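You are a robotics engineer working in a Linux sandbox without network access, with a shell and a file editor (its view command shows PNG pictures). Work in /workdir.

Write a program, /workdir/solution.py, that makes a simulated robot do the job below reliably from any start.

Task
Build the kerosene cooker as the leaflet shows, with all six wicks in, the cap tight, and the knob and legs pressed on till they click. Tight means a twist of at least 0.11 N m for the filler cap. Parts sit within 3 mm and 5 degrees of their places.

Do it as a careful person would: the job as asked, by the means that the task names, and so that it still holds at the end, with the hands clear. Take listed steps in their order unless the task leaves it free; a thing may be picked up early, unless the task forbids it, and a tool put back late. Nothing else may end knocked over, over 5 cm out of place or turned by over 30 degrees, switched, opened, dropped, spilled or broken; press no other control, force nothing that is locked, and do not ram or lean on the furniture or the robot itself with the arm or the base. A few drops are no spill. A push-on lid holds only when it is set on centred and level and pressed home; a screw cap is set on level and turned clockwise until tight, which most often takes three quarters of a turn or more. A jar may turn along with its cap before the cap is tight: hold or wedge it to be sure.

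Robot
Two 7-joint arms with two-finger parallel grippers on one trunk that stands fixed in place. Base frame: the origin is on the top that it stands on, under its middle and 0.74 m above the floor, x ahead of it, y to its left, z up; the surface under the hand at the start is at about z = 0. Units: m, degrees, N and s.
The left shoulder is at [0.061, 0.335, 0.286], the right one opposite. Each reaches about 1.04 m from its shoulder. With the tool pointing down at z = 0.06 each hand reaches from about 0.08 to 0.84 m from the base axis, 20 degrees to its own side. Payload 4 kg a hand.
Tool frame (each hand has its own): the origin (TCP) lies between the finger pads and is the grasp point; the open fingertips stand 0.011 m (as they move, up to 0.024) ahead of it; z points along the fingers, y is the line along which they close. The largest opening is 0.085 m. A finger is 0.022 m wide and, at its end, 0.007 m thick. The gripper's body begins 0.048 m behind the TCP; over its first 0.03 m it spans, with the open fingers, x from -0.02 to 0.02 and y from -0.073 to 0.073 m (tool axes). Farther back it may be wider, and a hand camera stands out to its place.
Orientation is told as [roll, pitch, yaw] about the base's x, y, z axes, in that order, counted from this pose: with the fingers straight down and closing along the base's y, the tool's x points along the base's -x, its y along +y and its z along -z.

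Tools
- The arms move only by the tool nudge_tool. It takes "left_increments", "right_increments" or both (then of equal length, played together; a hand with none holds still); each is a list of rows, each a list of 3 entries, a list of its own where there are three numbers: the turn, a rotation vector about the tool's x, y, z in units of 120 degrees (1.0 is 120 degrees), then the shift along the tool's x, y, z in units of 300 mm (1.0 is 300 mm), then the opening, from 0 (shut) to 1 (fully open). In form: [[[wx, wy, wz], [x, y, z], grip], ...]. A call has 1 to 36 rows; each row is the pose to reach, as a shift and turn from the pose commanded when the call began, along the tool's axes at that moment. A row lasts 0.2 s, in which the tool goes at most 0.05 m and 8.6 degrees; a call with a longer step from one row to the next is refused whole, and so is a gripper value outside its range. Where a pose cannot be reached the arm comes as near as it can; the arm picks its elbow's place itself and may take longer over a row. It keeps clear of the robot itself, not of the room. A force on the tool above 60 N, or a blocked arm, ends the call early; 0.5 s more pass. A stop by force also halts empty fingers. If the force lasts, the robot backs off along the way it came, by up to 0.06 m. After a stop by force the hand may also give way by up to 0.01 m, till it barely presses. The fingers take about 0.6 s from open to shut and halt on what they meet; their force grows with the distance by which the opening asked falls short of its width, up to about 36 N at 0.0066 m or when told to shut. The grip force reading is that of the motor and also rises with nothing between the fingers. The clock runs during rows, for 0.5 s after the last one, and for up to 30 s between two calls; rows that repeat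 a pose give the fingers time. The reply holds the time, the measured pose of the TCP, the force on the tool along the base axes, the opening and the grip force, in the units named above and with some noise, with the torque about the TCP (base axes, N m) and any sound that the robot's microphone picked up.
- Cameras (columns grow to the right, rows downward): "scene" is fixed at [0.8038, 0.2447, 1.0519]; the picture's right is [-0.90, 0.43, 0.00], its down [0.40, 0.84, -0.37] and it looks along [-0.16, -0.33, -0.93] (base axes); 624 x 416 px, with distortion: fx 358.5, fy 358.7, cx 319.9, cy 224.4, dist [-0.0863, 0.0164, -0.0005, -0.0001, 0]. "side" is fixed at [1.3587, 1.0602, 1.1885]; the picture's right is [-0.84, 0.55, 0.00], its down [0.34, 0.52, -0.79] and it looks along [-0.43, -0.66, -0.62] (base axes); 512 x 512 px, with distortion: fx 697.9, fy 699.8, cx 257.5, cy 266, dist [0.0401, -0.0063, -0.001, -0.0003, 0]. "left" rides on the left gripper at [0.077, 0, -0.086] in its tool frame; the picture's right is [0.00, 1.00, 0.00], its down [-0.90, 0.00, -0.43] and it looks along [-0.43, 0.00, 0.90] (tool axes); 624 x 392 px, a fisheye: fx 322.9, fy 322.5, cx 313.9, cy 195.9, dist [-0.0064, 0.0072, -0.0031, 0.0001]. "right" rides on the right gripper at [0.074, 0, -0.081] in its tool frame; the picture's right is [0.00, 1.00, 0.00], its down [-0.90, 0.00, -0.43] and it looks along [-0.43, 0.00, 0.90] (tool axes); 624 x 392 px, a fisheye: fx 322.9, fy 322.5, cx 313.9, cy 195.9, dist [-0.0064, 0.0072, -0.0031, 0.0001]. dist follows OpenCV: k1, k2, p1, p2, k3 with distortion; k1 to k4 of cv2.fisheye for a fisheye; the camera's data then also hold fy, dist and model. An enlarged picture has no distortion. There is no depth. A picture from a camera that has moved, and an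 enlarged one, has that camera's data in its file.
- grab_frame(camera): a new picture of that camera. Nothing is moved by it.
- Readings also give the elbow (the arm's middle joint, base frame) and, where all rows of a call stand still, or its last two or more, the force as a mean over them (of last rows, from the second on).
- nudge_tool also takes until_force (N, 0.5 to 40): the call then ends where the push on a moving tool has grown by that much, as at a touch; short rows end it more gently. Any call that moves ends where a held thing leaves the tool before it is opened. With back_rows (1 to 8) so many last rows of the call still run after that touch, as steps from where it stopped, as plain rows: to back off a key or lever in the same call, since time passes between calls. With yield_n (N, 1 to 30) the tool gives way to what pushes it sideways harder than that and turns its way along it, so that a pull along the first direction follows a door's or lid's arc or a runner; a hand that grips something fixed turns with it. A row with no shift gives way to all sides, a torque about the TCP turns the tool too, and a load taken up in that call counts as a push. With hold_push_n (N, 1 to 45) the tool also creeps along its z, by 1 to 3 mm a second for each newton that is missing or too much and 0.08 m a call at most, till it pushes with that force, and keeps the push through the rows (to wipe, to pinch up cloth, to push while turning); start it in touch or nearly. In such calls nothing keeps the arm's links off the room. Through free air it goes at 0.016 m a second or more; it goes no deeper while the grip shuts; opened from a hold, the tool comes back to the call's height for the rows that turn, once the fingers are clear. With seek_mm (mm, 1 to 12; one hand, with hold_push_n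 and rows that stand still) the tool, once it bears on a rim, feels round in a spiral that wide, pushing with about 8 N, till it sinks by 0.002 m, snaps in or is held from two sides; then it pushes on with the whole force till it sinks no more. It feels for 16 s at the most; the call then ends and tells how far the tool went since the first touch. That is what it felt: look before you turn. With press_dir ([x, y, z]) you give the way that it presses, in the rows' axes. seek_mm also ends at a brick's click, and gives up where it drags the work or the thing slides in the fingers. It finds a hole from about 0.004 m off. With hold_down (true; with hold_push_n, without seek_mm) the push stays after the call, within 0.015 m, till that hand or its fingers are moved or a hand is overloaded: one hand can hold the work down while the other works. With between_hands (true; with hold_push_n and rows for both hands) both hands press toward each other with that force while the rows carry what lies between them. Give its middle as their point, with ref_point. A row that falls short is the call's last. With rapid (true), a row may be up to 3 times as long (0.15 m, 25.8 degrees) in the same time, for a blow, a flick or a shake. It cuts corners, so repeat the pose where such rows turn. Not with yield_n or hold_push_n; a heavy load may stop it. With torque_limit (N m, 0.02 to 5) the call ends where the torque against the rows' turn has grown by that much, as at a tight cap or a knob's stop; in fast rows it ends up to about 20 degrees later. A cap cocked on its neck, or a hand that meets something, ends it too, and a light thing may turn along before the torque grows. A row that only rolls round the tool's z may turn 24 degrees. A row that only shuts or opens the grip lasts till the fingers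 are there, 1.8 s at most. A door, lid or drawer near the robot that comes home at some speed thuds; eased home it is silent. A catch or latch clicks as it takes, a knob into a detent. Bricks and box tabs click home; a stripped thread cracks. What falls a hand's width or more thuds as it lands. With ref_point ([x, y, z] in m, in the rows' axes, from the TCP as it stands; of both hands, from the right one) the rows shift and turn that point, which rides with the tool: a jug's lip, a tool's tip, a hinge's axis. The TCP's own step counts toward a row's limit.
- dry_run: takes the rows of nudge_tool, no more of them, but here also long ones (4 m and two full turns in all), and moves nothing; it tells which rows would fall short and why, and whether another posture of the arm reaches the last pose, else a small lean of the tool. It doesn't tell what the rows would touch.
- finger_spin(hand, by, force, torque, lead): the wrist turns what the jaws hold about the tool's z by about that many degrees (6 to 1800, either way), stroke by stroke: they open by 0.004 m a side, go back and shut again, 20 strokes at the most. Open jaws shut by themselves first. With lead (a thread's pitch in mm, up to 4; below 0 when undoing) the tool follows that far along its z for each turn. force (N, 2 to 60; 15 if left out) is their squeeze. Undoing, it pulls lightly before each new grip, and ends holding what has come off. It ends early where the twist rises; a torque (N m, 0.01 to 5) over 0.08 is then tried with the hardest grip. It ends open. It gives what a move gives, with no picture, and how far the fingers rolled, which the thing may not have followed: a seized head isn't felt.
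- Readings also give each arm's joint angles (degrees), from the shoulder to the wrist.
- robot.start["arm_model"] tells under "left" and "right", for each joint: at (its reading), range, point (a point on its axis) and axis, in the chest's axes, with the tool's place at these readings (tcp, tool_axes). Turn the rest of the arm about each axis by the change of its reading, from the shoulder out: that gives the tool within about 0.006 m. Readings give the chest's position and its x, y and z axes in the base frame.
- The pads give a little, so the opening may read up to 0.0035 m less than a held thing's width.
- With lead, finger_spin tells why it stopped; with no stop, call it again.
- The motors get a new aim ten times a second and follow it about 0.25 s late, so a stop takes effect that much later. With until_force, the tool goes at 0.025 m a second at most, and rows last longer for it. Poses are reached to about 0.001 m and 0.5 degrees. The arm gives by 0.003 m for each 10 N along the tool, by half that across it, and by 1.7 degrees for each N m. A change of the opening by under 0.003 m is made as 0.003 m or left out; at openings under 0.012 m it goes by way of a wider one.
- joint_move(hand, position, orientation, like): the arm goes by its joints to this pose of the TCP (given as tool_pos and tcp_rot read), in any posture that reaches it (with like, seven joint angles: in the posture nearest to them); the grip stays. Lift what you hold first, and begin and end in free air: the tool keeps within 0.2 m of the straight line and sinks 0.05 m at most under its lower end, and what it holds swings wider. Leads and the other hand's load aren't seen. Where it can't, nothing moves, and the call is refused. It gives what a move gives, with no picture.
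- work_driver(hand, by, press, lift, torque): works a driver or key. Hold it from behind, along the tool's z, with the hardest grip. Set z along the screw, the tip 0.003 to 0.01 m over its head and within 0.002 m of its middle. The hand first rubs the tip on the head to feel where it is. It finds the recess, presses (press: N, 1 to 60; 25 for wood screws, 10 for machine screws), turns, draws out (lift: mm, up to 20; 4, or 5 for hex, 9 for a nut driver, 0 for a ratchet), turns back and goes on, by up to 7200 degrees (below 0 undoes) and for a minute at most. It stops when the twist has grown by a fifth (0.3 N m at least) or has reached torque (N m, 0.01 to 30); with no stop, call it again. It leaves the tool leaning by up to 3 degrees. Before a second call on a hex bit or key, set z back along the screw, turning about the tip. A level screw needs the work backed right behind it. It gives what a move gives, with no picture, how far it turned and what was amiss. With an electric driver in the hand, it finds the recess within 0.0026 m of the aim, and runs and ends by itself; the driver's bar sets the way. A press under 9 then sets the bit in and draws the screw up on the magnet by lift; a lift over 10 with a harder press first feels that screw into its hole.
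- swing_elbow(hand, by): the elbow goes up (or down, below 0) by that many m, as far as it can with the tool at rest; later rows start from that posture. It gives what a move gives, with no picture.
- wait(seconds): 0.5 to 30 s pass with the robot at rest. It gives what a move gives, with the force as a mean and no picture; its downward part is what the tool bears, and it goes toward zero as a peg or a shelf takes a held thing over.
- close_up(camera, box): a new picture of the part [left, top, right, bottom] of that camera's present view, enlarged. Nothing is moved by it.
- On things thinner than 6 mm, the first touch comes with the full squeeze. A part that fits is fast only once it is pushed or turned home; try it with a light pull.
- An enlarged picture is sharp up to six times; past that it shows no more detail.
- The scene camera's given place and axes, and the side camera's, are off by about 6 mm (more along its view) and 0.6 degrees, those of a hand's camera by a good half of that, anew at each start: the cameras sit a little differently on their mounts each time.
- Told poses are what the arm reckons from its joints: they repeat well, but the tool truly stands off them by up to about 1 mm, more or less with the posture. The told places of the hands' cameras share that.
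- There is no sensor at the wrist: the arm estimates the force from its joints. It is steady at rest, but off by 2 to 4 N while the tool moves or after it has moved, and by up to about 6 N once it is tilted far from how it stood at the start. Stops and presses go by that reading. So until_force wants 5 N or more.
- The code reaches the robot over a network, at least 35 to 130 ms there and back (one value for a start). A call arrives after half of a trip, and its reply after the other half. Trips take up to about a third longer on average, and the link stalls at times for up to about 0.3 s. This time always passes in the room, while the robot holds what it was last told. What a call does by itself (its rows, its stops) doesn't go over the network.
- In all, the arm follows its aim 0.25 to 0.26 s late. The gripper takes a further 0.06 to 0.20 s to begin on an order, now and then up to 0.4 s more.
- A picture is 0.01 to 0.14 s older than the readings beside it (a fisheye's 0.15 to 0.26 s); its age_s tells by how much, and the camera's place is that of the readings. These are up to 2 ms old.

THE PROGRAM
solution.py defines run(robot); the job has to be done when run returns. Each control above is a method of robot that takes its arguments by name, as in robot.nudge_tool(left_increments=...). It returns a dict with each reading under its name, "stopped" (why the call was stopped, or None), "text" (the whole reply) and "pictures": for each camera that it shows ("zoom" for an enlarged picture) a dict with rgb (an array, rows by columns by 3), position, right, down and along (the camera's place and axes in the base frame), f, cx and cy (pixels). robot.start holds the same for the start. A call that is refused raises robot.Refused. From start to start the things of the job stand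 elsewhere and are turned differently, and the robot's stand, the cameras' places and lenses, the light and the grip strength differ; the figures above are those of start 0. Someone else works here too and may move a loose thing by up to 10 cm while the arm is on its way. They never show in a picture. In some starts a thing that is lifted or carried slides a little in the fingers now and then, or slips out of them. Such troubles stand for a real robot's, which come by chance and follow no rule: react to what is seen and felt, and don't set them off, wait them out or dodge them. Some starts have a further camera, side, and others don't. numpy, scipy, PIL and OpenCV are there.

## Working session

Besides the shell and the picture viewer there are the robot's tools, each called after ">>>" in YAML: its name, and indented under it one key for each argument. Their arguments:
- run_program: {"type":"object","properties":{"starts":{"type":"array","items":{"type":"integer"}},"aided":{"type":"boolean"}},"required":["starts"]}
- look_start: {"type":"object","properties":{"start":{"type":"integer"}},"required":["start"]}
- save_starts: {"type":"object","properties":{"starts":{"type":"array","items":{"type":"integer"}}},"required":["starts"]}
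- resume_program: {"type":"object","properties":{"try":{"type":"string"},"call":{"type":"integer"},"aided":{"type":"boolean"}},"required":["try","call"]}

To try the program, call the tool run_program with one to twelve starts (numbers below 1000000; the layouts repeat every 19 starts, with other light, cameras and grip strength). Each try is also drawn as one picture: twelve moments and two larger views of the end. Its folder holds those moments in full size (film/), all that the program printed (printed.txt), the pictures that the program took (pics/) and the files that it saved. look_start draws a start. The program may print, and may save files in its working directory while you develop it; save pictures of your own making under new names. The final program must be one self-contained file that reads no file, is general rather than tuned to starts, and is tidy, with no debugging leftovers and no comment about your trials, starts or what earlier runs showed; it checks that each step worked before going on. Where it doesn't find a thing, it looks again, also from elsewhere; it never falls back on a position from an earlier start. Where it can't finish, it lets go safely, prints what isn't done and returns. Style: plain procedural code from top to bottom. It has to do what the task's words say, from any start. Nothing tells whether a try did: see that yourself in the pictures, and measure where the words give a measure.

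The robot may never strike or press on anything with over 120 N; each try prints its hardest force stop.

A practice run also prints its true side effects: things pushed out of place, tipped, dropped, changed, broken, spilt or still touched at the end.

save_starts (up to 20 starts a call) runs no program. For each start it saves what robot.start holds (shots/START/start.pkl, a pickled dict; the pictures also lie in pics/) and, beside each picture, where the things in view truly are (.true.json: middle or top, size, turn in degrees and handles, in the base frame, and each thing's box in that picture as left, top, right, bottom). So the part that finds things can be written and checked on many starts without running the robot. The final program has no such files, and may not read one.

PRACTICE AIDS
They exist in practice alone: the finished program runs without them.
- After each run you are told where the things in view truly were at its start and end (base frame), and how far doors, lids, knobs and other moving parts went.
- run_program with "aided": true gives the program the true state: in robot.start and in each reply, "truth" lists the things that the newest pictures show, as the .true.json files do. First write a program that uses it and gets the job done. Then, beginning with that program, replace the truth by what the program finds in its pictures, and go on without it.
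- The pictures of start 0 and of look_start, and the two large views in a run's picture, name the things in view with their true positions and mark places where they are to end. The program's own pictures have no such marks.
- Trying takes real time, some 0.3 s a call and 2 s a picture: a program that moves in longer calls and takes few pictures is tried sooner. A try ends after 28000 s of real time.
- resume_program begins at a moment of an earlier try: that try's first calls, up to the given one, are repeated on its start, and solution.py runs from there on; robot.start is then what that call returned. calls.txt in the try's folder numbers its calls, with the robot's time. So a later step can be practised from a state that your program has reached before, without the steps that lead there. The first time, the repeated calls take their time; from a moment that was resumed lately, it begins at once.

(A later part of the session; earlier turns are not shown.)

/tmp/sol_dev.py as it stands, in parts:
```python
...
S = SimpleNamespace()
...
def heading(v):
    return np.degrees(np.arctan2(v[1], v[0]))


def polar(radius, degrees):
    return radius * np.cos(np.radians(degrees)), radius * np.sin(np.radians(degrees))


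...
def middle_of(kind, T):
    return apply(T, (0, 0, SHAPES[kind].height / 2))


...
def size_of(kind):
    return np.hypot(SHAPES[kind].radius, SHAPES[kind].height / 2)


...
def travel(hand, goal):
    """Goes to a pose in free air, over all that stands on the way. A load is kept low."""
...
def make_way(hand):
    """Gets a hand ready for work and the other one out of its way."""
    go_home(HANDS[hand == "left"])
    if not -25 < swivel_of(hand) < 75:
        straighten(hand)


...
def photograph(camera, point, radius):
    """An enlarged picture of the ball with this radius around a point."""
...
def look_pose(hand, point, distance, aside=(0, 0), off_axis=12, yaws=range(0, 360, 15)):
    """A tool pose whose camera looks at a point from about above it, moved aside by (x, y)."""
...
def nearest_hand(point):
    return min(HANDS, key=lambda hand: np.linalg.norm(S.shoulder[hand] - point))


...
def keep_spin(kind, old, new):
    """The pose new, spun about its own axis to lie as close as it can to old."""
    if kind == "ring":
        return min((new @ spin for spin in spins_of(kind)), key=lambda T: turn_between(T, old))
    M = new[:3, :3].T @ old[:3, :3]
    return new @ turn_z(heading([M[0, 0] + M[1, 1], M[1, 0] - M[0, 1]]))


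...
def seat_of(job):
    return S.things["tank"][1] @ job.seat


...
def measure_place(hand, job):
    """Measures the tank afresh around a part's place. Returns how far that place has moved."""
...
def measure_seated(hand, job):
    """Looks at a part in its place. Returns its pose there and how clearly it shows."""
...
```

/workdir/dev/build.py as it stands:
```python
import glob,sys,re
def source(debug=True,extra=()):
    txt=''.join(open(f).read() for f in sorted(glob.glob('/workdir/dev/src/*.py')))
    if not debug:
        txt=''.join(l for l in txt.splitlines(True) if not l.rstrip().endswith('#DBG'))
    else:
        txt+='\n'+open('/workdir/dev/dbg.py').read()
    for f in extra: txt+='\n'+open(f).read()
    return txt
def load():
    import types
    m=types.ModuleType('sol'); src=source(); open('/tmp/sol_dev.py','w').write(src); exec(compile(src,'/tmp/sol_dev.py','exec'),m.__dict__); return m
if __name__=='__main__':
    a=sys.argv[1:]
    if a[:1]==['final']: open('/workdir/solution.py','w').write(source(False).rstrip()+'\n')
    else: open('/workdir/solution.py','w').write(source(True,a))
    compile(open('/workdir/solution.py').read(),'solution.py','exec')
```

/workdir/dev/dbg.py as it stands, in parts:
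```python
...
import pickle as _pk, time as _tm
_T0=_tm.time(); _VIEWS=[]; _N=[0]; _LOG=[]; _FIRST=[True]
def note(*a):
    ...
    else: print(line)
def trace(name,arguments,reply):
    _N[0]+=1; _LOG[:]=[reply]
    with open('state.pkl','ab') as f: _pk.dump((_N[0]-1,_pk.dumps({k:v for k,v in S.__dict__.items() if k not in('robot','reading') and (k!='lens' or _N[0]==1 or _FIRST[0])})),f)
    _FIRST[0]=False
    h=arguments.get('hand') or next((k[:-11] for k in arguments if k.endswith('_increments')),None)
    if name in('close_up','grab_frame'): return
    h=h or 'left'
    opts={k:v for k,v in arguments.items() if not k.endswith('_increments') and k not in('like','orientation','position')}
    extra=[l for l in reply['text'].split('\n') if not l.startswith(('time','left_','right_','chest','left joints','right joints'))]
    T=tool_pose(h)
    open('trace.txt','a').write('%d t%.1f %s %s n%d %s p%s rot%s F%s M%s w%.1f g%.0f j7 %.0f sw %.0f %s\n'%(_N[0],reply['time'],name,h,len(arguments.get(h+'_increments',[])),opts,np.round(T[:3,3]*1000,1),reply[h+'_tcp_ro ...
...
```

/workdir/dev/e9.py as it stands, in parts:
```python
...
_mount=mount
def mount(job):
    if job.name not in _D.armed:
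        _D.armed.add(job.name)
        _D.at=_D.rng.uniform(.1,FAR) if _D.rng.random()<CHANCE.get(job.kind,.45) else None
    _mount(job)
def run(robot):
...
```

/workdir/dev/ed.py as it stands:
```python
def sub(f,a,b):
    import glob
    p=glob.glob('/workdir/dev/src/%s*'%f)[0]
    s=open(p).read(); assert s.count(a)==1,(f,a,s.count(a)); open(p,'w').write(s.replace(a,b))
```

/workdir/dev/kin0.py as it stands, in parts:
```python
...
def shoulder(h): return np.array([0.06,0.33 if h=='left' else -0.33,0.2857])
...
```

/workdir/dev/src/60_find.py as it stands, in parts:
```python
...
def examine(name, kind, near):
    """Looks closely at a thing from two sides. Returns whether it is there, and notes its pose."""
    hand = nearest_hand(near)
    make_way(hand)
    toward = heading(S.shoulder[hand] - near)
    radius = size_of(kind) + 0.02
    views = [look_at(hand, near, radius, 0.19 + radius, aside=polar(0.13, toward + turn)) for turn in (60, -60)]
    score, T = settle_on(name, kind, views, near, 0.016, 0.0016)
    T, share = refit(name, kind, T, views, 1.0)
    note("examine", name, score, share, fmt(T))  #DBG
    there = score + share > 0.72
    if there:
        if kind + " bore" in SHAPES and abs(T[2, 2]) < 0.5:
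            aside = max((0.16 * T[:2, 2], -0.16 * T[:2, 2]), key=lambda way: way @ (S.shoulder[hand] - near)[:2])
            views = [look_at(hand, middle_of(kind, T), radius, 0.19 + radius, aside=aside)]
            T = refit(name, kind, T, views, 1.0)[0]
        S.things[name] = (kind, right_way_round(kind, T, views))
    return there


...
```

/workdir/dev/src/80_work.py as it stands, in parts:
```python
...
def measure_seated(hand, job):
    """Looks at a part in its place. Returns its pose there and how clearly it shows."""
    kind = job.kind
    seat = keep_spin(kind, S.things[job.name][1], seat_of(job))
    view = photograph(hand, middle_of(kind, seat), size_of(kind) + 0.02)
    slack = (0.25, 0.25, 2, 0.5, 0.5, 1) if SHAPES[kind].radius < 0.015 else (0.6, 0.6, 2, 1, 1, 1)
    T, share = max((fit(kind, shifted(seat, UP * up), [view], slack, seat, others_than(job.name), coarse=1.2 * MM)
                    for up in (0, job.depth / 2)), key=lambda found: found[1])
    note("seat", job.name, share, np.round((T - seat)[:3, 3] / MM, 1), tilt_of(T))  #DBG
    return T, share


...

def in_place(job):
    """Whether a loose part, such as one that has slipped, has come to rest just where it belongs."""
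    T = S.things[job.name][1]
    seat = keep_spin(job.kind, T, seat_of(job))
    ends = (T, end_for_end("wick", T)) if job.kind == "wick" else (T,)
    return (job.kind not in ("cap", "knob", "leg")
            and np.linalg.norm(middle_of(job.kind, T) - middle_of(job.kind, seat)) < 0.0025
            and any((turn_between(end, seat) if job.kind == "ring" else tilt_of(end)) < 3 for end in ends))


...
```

```bash
cd /workdir; cp -r dev/src src_025_backup; cat > /tmp/p.py <<'EOF'
from ed import sub
sub('60','there = score + share > 0.72','there = score + share > 0.88')
sub('80','''    seat = keep_spin(kind, S.things[job.name][1], seat_of(job))
    view = photograph(hand, middle_of(kind, seat), size_of(kind) + 0.02)''','''    seat = keep_spin(kind, S.things[job.name][1], seat_of(job)) if job.name in S.things else seat_of(job)
    view = photograph(hand, middle_of(kind, seat), size_of(kind) + 0.02)''')
sub('80','''def in_place(job):''','''def look_in_place(job):
    """Looks whether a loose part that was lost over its place has fallen right into it."""
    middle = middle_of(job.kind, seat_of(job))
    if job.kind in ("cap", "knob", "leg") or np.linalg.norm((S.last_seen[job.name] - middle)[:2]) > 0.06:
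        return
    hand = nearest_hand(middle)
    make_way(hand)
    aside = polar(0.13, heading(S.shoulder[hand] - middle))
    travel(hand, look_pose(hand, middle, size_of(job.kind) + 0.2, aside=aside))
    measure_place(hand, job)
    T, share = measure_seated(hand, job)
    if share > 0.55:
        S.things[job.name] = (job.kind, T)


def in_place(job):''')
sub('80','''def mount(job):
    if job.name not in S.things:
''','''def mount(job):
    if job.name not in S.things and job.name in S.last_seen:
        look_in_place(job)
    if job.name not in S.things:
''')
EOF
cd dev; PYTHONPATH=. python3 /tmp/p.py; python3 - <<'EOF'
s=open('dbg.py').read()
s=s.replace("def trace(name,arguments,reply):\n","def trace(name,arguments,reply):\n    if _tm.time()-_T0>_LIMIT[0]: raise SystemError('real-time guard')\n")
s=s.replace("_FIRST=[True]","_FIRST=[True]; _LIMIT=[3900]")
open('dbg.py','w').write(s)
EOF
python3 lint.py; cat e9.py; grep -h "examine" ../runs/02[1245]*/notes.txt | awk '{for(i=1;i<=NF;i++) if($i ~ /^\[/ && i>4){print $(i-2)+$(i-1), $6, $7; break}}' | sort -n | awk '{printf "%.2f %s %s; ", $1,$2,$3}' | cut -c1-3500
```

```text
undefined set()
1982 lines
import random as _rnd
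_play=play; _D=SimpleNamespace(at=None,rng=None)
def play(hand,path,**options):
    if _D.at is not None and hand in S.held and not options and len(path)>7 and np.linalg.norm((path[-1]-tool_pose(hand))[:2,3])>.05:
        k=min(int(_D.at*len(path)),len(path)-1,30); _D.at=None
        start=inverse(tool_pose(hand)); rows=[]; w=min(S.held[hand].width+.012,OPEN)
        for i,T in enumerate((path+[path[-1]]*4)[:k+4]):
            st=start@T; rows.append([(np.degrees(rotvec_of(st))/120).tolist(),(st[:3,3]/.3).tolist(),w/OPEN if i>=k else 0])
        note('DROP',S.held[hand].name,k,len(path),fmt(path[k]@S.held[hand].pose))
        reply=command('nudge_tool',**{hand+'_increments':rows}); S.opening[hand]=w
        rise(hand,.04); set_opening(hand,0)
        return dict(reply,stopped='the held thing left the tool')
    return _play(hand,path,**options)
_mount=mount
def mount(job):
    if job.name not in _D.armed:
        _D.armed.add(job.name)
        _D.at=_D.rng.uniform(.1,FAR) if _D.rng.random()<CHANCE.get(job.kind,.45) else None
    _mount(job)
def run(robot):
    set_up(robot); _D.armed=set(); _D.rng=_rnd.Random(str(robot.start['left_tool_pos'])+str(robot.start['pictures']['scene']['f'])+SALT)
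    survey()
    while len(S.done)<len(STEPS):
        try: build()
        except Trouble as e:
            job=next(job for job in STEPS if job.name not in S.done)
            print('FAILED',job.name,e); note('FAILED',job.name,e); put_back_loads(); S.bumps=0; S.upset=False
            STEPS.remove(job)
            if job.kind in('leg','small sleeve'): STEPS[:]=[j for j in STEPS if j.kind!={'leg':'ring','small sleeve':'spreader'}[job.kind]]
    note('end',len(S.done))
def print(*a): note('print:',*a) if 'FAILED' not in a else __builtins__['print'](*a) if isinstance(__builtins__,dict) else __builtins__.print(*a)
SALT='b'; FAR=1.0; CHANCE={'wick':.25,'leg':.45}
0.12 small sleeve; 0.13 small sleeve; 0.15 small sleeve; 0.16 small sleeve; 0.17 wide sleeve; 0.21 leg 2; 0.21 small sleeve; 0.24 leg 2; 0.24 small sleeve; 0.25 wide sleeve; 0.25 small sleeve; 0.26 small sleeve; 0.26 wick 1; 0.26 small sleeve; 0.26 wick 5; 0.27 wide sleeve; 0.28 ring 0.093; 0.28 wick 5; 0.28 wick 1; 0.31 small sleeve; 0.32 small sleeve; 0.32 wick 1; 0.33 small sleeve; 0.35 ring 0.185; 0.35 wick 1; 0.35 small sleeve; 0.35 small sleeve; 0.35 wick 5; 0.38 small sleeve; 0.38 leg 2; 0.38 small sleeve; 0.39 wick 5; 0.40 small sleeve; 0.40 small sleeve; 0.40 small sleeve; 0.41 ring 0.17; 0.41 small sleeve; 0.41 small sleeve; 0.42 small sleeve; 0.42 small sleeve; 0.43 small sleeve; 0.43 small sleeve; 0.43 small sleeve; 0.45 small sleeve; 0.46 small sleeve; 0.47 wick 1; 0.48 small sleeve; 0.48 wick 1; 0.51 small sleeve; 0.51 small sleeve; 0.51 small sleeve; 0.51 small sleeve; 0.51 small sleeve; 0.52 wick 1; 0.52 small sleeve; 0.52 small sleeve; 0.53 small sleeve; 0.53 small sleeve; 0.56 small sleeve; 0.57 ring 0.143; 0.58 wick 5; 0.58 wick 5; 0.59 small sleeve; 0.60 wick 5; 0.63 wick 1; 0.64 ring 0.31; 0.66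 wick 5; 0.67 small sleeve; 0.67 small sleeve; 0.68 small sleeve; 0.68 small sleeve; 0.68 small sleeve; 0.70 wick 5; 0.74 wick 5; 0.75 wick 5; 0.76 wick 1; 0.76 wick 1; 0.76 wick 1; 0.77 wick 1; 0.77 wick 1; 0.77 wick 1; 0.77 wick 1; 0.78 small sleeve; 0.78 wick 1; 0.78 small sleeve; 0.79 wick 1; 0.79 small sleeve; 0.79 wick 1; 0.80 small sleeve; 0.82 small sleeve; 0.86 wick 3; 0.90 knob 0.508; 0.92 ring 0.41; 0.93 knob 0.494; 0.93 spreader 0.399; 0.94 wick 3; 0.94 spreader 0.396; 0.95 wick 3; 0.98 spreader 0.426; 0.99 spreader 0.445; 0.99 spreader 0.44; 1.02 wick 5; 1.02 spreader 0.451; 1.03 wick 2; 1.03 spreader 0.464; 1.06 wick 5; 1.09 leg 1; 1.11 leg 1; 1.11 knob 0.564; 1.13 wick 3; 1.13 knob 0.601; 1.14 wick 3; 1.15 knob 0.614; 1.15 knob 0.616; 1.18 knob 0.63; 1.18 knob 0.62; 1.18 wick 6; 1.19 wick 3; 1.19 knob 0.628; 1.20 wick 3; 1.20 wick 3; 1.21 wick 2; 1.22 wick 3; 1.22 wick 3; 1.23 leg 3; 1.23 small sleeve; 1.23 wick 3; 1.23 small sleeve; 1.24 small sleeve; 1.24 small sleeve; 1.25 cap 0.676; 1.27 wick 1; 1.27 wick 5; 1.28 knob 0.679; 1.28 leg 3; 1.28 wick 3; 1.28 knob 0.596; 1.29 wick 5; 1.30 cap 0.7; 1.30 leg 3; 1.31 wick 3; 1.32 cap 0.712; 1.32 wick 1; 1.32 knob 0.617; 1.32 wick 1; 1.32 wick 6; 1.33 knob 0.704; 1.33 leg 2; 1.34 leg 2; 1.34 knob 0.705; 1.35 leg 1; 1.35 knob 0.703; 1.36 leg 3; 1.36 knob 0.707; 1.36 small sleeve; 1.36 knob 0.717; 1.36 knob 0.717; 1.36 knob 0.717; 1.36 wick 5; 1.36 knob 0.714; 1.37 cap 0.695; 1.38 small sleeve; 1.39 knob 0.732; 1.39 cap 0.705; 1.39 knob 0.725; 1.39 cap 0.755; 1.40 leg 1; 1.40 leg 1; 1.40 small sleeve; 1.41 knob 0.742; 1.41 small sleeve; 1.41 cap 0.752; 1.41 leg 1; 1.42 cap 0.758; 1.42 cap 0.745; 1.43 cap 0.746; 1.44 knob 0.764; 1.44 wide sleeve; 1.45 ring 0.699; 1.45 wick 1; 1.45 leg 3; 1.46 ring 0.66; 1.47 knob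 0.745; 1.49 leg 3; 1.50 small sleeve; 1.52 knob 0.813; 1.52 small sleeve; 1.52 leg 2; 1.52 knob 0.821; 1.53 wide sleeve; 1.54 spreader 0.704; 1.54 small sleeve; 1.55 knob 0.822; 1.56 cap 0.819; 1.56 knob 0.837; 1.56 cap 0.838; 1.58 cap 0.847; 1.58 wide sleeve; 1.58 spreader 0.742; 1.58 wide sleeve; 1.60 spreader 0.751; 1.60 leg 1; 1.61 spreader 0.746; 1.61 cap 0.858; 1.61 cap 0.86; 1.62 cap 0.861; 1.62 wide sleeve; 1.63 cap 0.866; 1.63 leg 1; 1.63 wide sleeve; 1.64 leg 2; 1.64 ring 0.841; 1.64 cap 0.872; 1.64 leg 1; 1.64 leg 2; 1.64 ring 0.828; 1.64 cap 0.84; 1
```

```bash
cd /workdir; cat dev/src/70_grips.py; grep -n "while " dev/src/*.py; df -h /workdir | tail -1; nproc
```

```text
# ---------------------------------------------------------------- choosing a grip

def pinch(place, lean, thickness, reach=0.0, release=7.0, makeshift=0.0):
    """A grip whose fingertips stand reach mm beyond a place on a thing, leaning about the closing line.
    A makeshift one costs that much more, and only serves to move the thing to a better spot."""
    tool = place @ turn_y(lean) @ DOWN @ pose(UP * (reach * MM - finger_tip(thickness * MM)))
    return SimpleNamespace(tool=tool, lean=lean, thickness=thickness * MM, release=(thickness + release) * MM,
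                           cost=min(abs(lean), 33) / 18 + makeshift, mounts=not makeshift)


def safe_reach(radius, lean):
    """How far leaning fingertips may reach past the axis of a thing that lies on its side."""
    cos, sin = np.abs(polar(1, lean))
    return min((radius - 1.5 - 11 * cos) / sin, 6)


def between_pads(kind, in_tool, width):
    """Whether a thing in this pose in the tool's frame would touch the pads."""
    x, y, z = apply(in_tool, surface_points(kind, 0.003)).T
    return ((np.abs(x) < 0.011) & (np.abs(np.abs(y) - width / 2) < 0.002) & (z < finger_tip(width) - MM)).any()


def round_grips(radius, low, steep_low=None):
    """Grips across a round thing that keep the fingers above the height low. The steep ones also
    keep them off the table when the thing lies on its side."""
    grips = []
    for lean in (0, 15, -15, 28, -28) + ((50, 56, 61) + ((-33, -40) if radius > 10 else ()) if steep_low else ()):
        cos, sin = polar(1, abs(lean))
        steep = abs(lean) > 30
        reach = safe_reach(radius, lean) if steep else min(radius / 3, 4)
        height = (steep_low if steep else low) + reach * cos + 11 * sin
        grips.append(pinch(pose(UP * height * MM), lean, 2 * radius, reach))
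    return grips


def side_grips(kind, radius, height, shares=(0.5,)):
    """Makeshift grips across a thing that lies on its side, at these shares of its length."""
    grips = [pinch(pose(UP * height * share * MM), side * lean, 2 * radius, safe_reach(radius, lean),
                   makeshift=0.1 + abs(lean - 90) / 40 + 2 * abs(share - 0.5))
             for share in shares for lean in (90, 75, 105, 61, 119) for side in (1, -1)]
    return [grip for grip in grips if between_pads(kind, inverse(grip.tool), grip.thickness)]


def end_grips(length):
    """Makeshift grips of a short rod by its two ends, in the middle or at a corner of the pads."""
    across = pose(UP * length / 2 * MM) @ turn_by((np.pi / 2, 0, 0))
    return [pinch(across @ pose((aside * MM, 0, 0)), 0, length, 2, makeshift=3) for aside in (0, 8.5, -8.5)]


def both_ends(grips, height):
    turned = [SimpleNamespace(**vars(grip)) for grip in grips]
    for grip in turned:
        grip.tool, grip.mounts = pose(UP * height * MM) @ turn_y(180) @ grip.tool, False
    return grips + turned


def wall_grips(radius, low, thickness, turns, release):
    return [pinch(pose(np.array([radius, 0, low + 11 * np.sin(np.radians(abs(lean)))]) * MM) @ turn_z(turn),
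                  lean, thickness, release=release) for turn in turns for lean in (0, 12, -12, 22, -22, 33, -33)]


GRIPS = {"cap": both_ends(round_grips(13.1, 2.6, 2.2), 17) + side_grips("cap", 13.1, 17),
         "knob": both_ends(round_grips(11.4, 2.6, 2.2), 18) + side_grips("knob", 11.4, 18),
         "wick": round_grips(4, 25, 23) + side_grips("wick", 4, 40, (0.5, 0.1, 0.9)) + end_grips(40),
         "leg": round_grips(6, 80, 56) + side_grips("leg", 6, 108, (0.5, 0.3, 0.7, 0.08, 0.92)),
         "small sleeve": round_grips(24.3, 44, 25) + side_grips("small sleeve", 24.3, 65, (0.5, 0.2, 0.8)),
         "spreader": round_grips(7.5, 12.5) + [pinch(pose(UP * (13.3 + polar(11, abs(lean))[1]) * MM), lean, 15, 2.5)
                                               for lean in (40, -40, 52, -52)],
         "wide sleeve": wall_grips(44.3, 52, 4, (90, -90), 4.5),
         "shield": wall_grips(58.2, 84, 3.7, (90, -90), 7), "ring": wall_grips(47, 7, 6, (0, 180), 7)}
HOVER = 0.055


def spins_of(kind):
    return [turn_z(a) for a in range(0, 360, 120 if kind == "ring" else 15)]


def keep_spin(kind, old, new):
    """The pose new, spun about its own axis to lie as close as it can to old."""
    if kind == "ring":
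        return min((new @ spin for spin in spins_of(kind)), key=lambda T: turn_between(T, old))
    M = new[:3, :3].T @ old[:3, :3]
    return new @ turn_z(heading([M[0, 0] + M[1, 1], M[1, 0] - M[0, 1]]))


def level_sideways(kind, T):
    """The same pose of a round thing, spun about its axis till its y axis is level."""
    if kind == "ring":
        return T
    return pose(T[:3, 3]) @ turn_z(heading(T[:3, 2])) @ turn_y(tilt_of(T))


def usable(hand, tools, width, cloud, above, watch=None):
    """Those tool poses that the hand can come down to from above, as (cost, pose, joints).
    From up there its camera should see the point watch."""
    options = []
    near = cloud[np.linalg.norm(cloud[:, :2] - tools[0][:2, 3], axis=1) < 0.45]
    for T in tools:
        joints = posture(hand, T) if abs(T[2, 1]) < 0.2 and T[2, 2] < -0.45 else None
        high = None if joints is None else posture(hand, shifted(T, UP * above))
        if high is None:
            continue
        gap, floor = hand_clearance(T, width, near)
        if gap < 1.2 * MM or floor < 0.8 * MM or arm_clearance(hand, joints, cloud) < 0.015:
            continue
        if lift_needed(T, hand_boxes(width), near[near[:, 2] > T[2, 3] - 0.01], 0.7 * MM) > 0:
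            continue
        cost = max(strain(joints), strain(high)) + 2.5 * max(0, 1 - gap / 0.008) ** 2 + 4 * abs(T[2, 1])
        cost += 2 * sum(np.linalg.norm((T - U)[:3, 3]) < 0.008 and turn_between(T, U) < 20 for U in S.shunned)
        if watch is not None:
            eye = apply(T, S.mount[hand][:3, 3]) + UP * above
            cost += 3 * np.mean([np.any([behind_solids(apply(inverse(U), watch + grid((0, 0), 0.008, 0.008)),
                                                       apply(inverse(U), eye), SHAPES[kind].solids, 0)
                                         for kind, U in S.things.values() if kind in ("shield", "wide sleeve", "tank")],
                                        axis=0)])
        options.append((cost, T, joints))
    return options


def plan_move(name, T, goals, grips, above, watch=None):
    """The easiest way to take a thing from the pose T to one of the goals, or None."""
    kind, cloud, best = S.things[name][0], obstacles([name]), None
    ends = [T, end_for_end(kind, T)] if kind == "wick" else [T]
    starts = [level_sideways(kind, end) @ spin for end in ends for spin in spins_of(kind)]
    for hand in sorted(HANDS, key=lambda hand: np.linalg.norm(S.shoulder[hand] - T[:3, 3])):
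        now = joints_of(hand)
        for grip in sorted(grips, key=lambda grip: grip.cost):
            if best and grip.cost + 0.5 > best.cost:
                break
            for room in (0.013, 0.007):
                width = min(grip.thickness + room, OPEN)
                picks = usable(hand, [start @ grip.tool for start in starts], width, cloud, HOVER)
                if picks:
                    break
            places = picks and usable(hand, [goal @ grip.tool for goal in goals], grip.release, cloud, above, watch)
            for pick_cost, pick, first in picks:
                for place_cost, place, last in places:
                    cost = (grip.cost + pick_cost + place_cost + 100 * (0.013 - room)
                            + (np.abs(first - now).max() + np.abs(last - first).max()) / 200)
                    if not best or cost < best.cost:
                        best = SimpleNamespace(cost=cost, hand=hand, grip=grip, width=width, pick=pick, place=place,
                                               start=pick @ inverse(grip.tool), goal=place @ inverse(grip.tool))
    return best

dev/src/40_arms.py:256:    while k < len(fine) - 1:
dev/src/80_work.py:538:    while len(S.done) < len(STEPS):
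/dev/vda        252G   16G   66G  20% /
2
```

```bash
cd /workdir; python3 dev/build.py final; grep -n "note(\|DBG\|trace(\|keep_view\|open(" solution.py; wc solution.py; cp solution.py final_026.py
```

```text
 1982 12650 95907 solution.py
```

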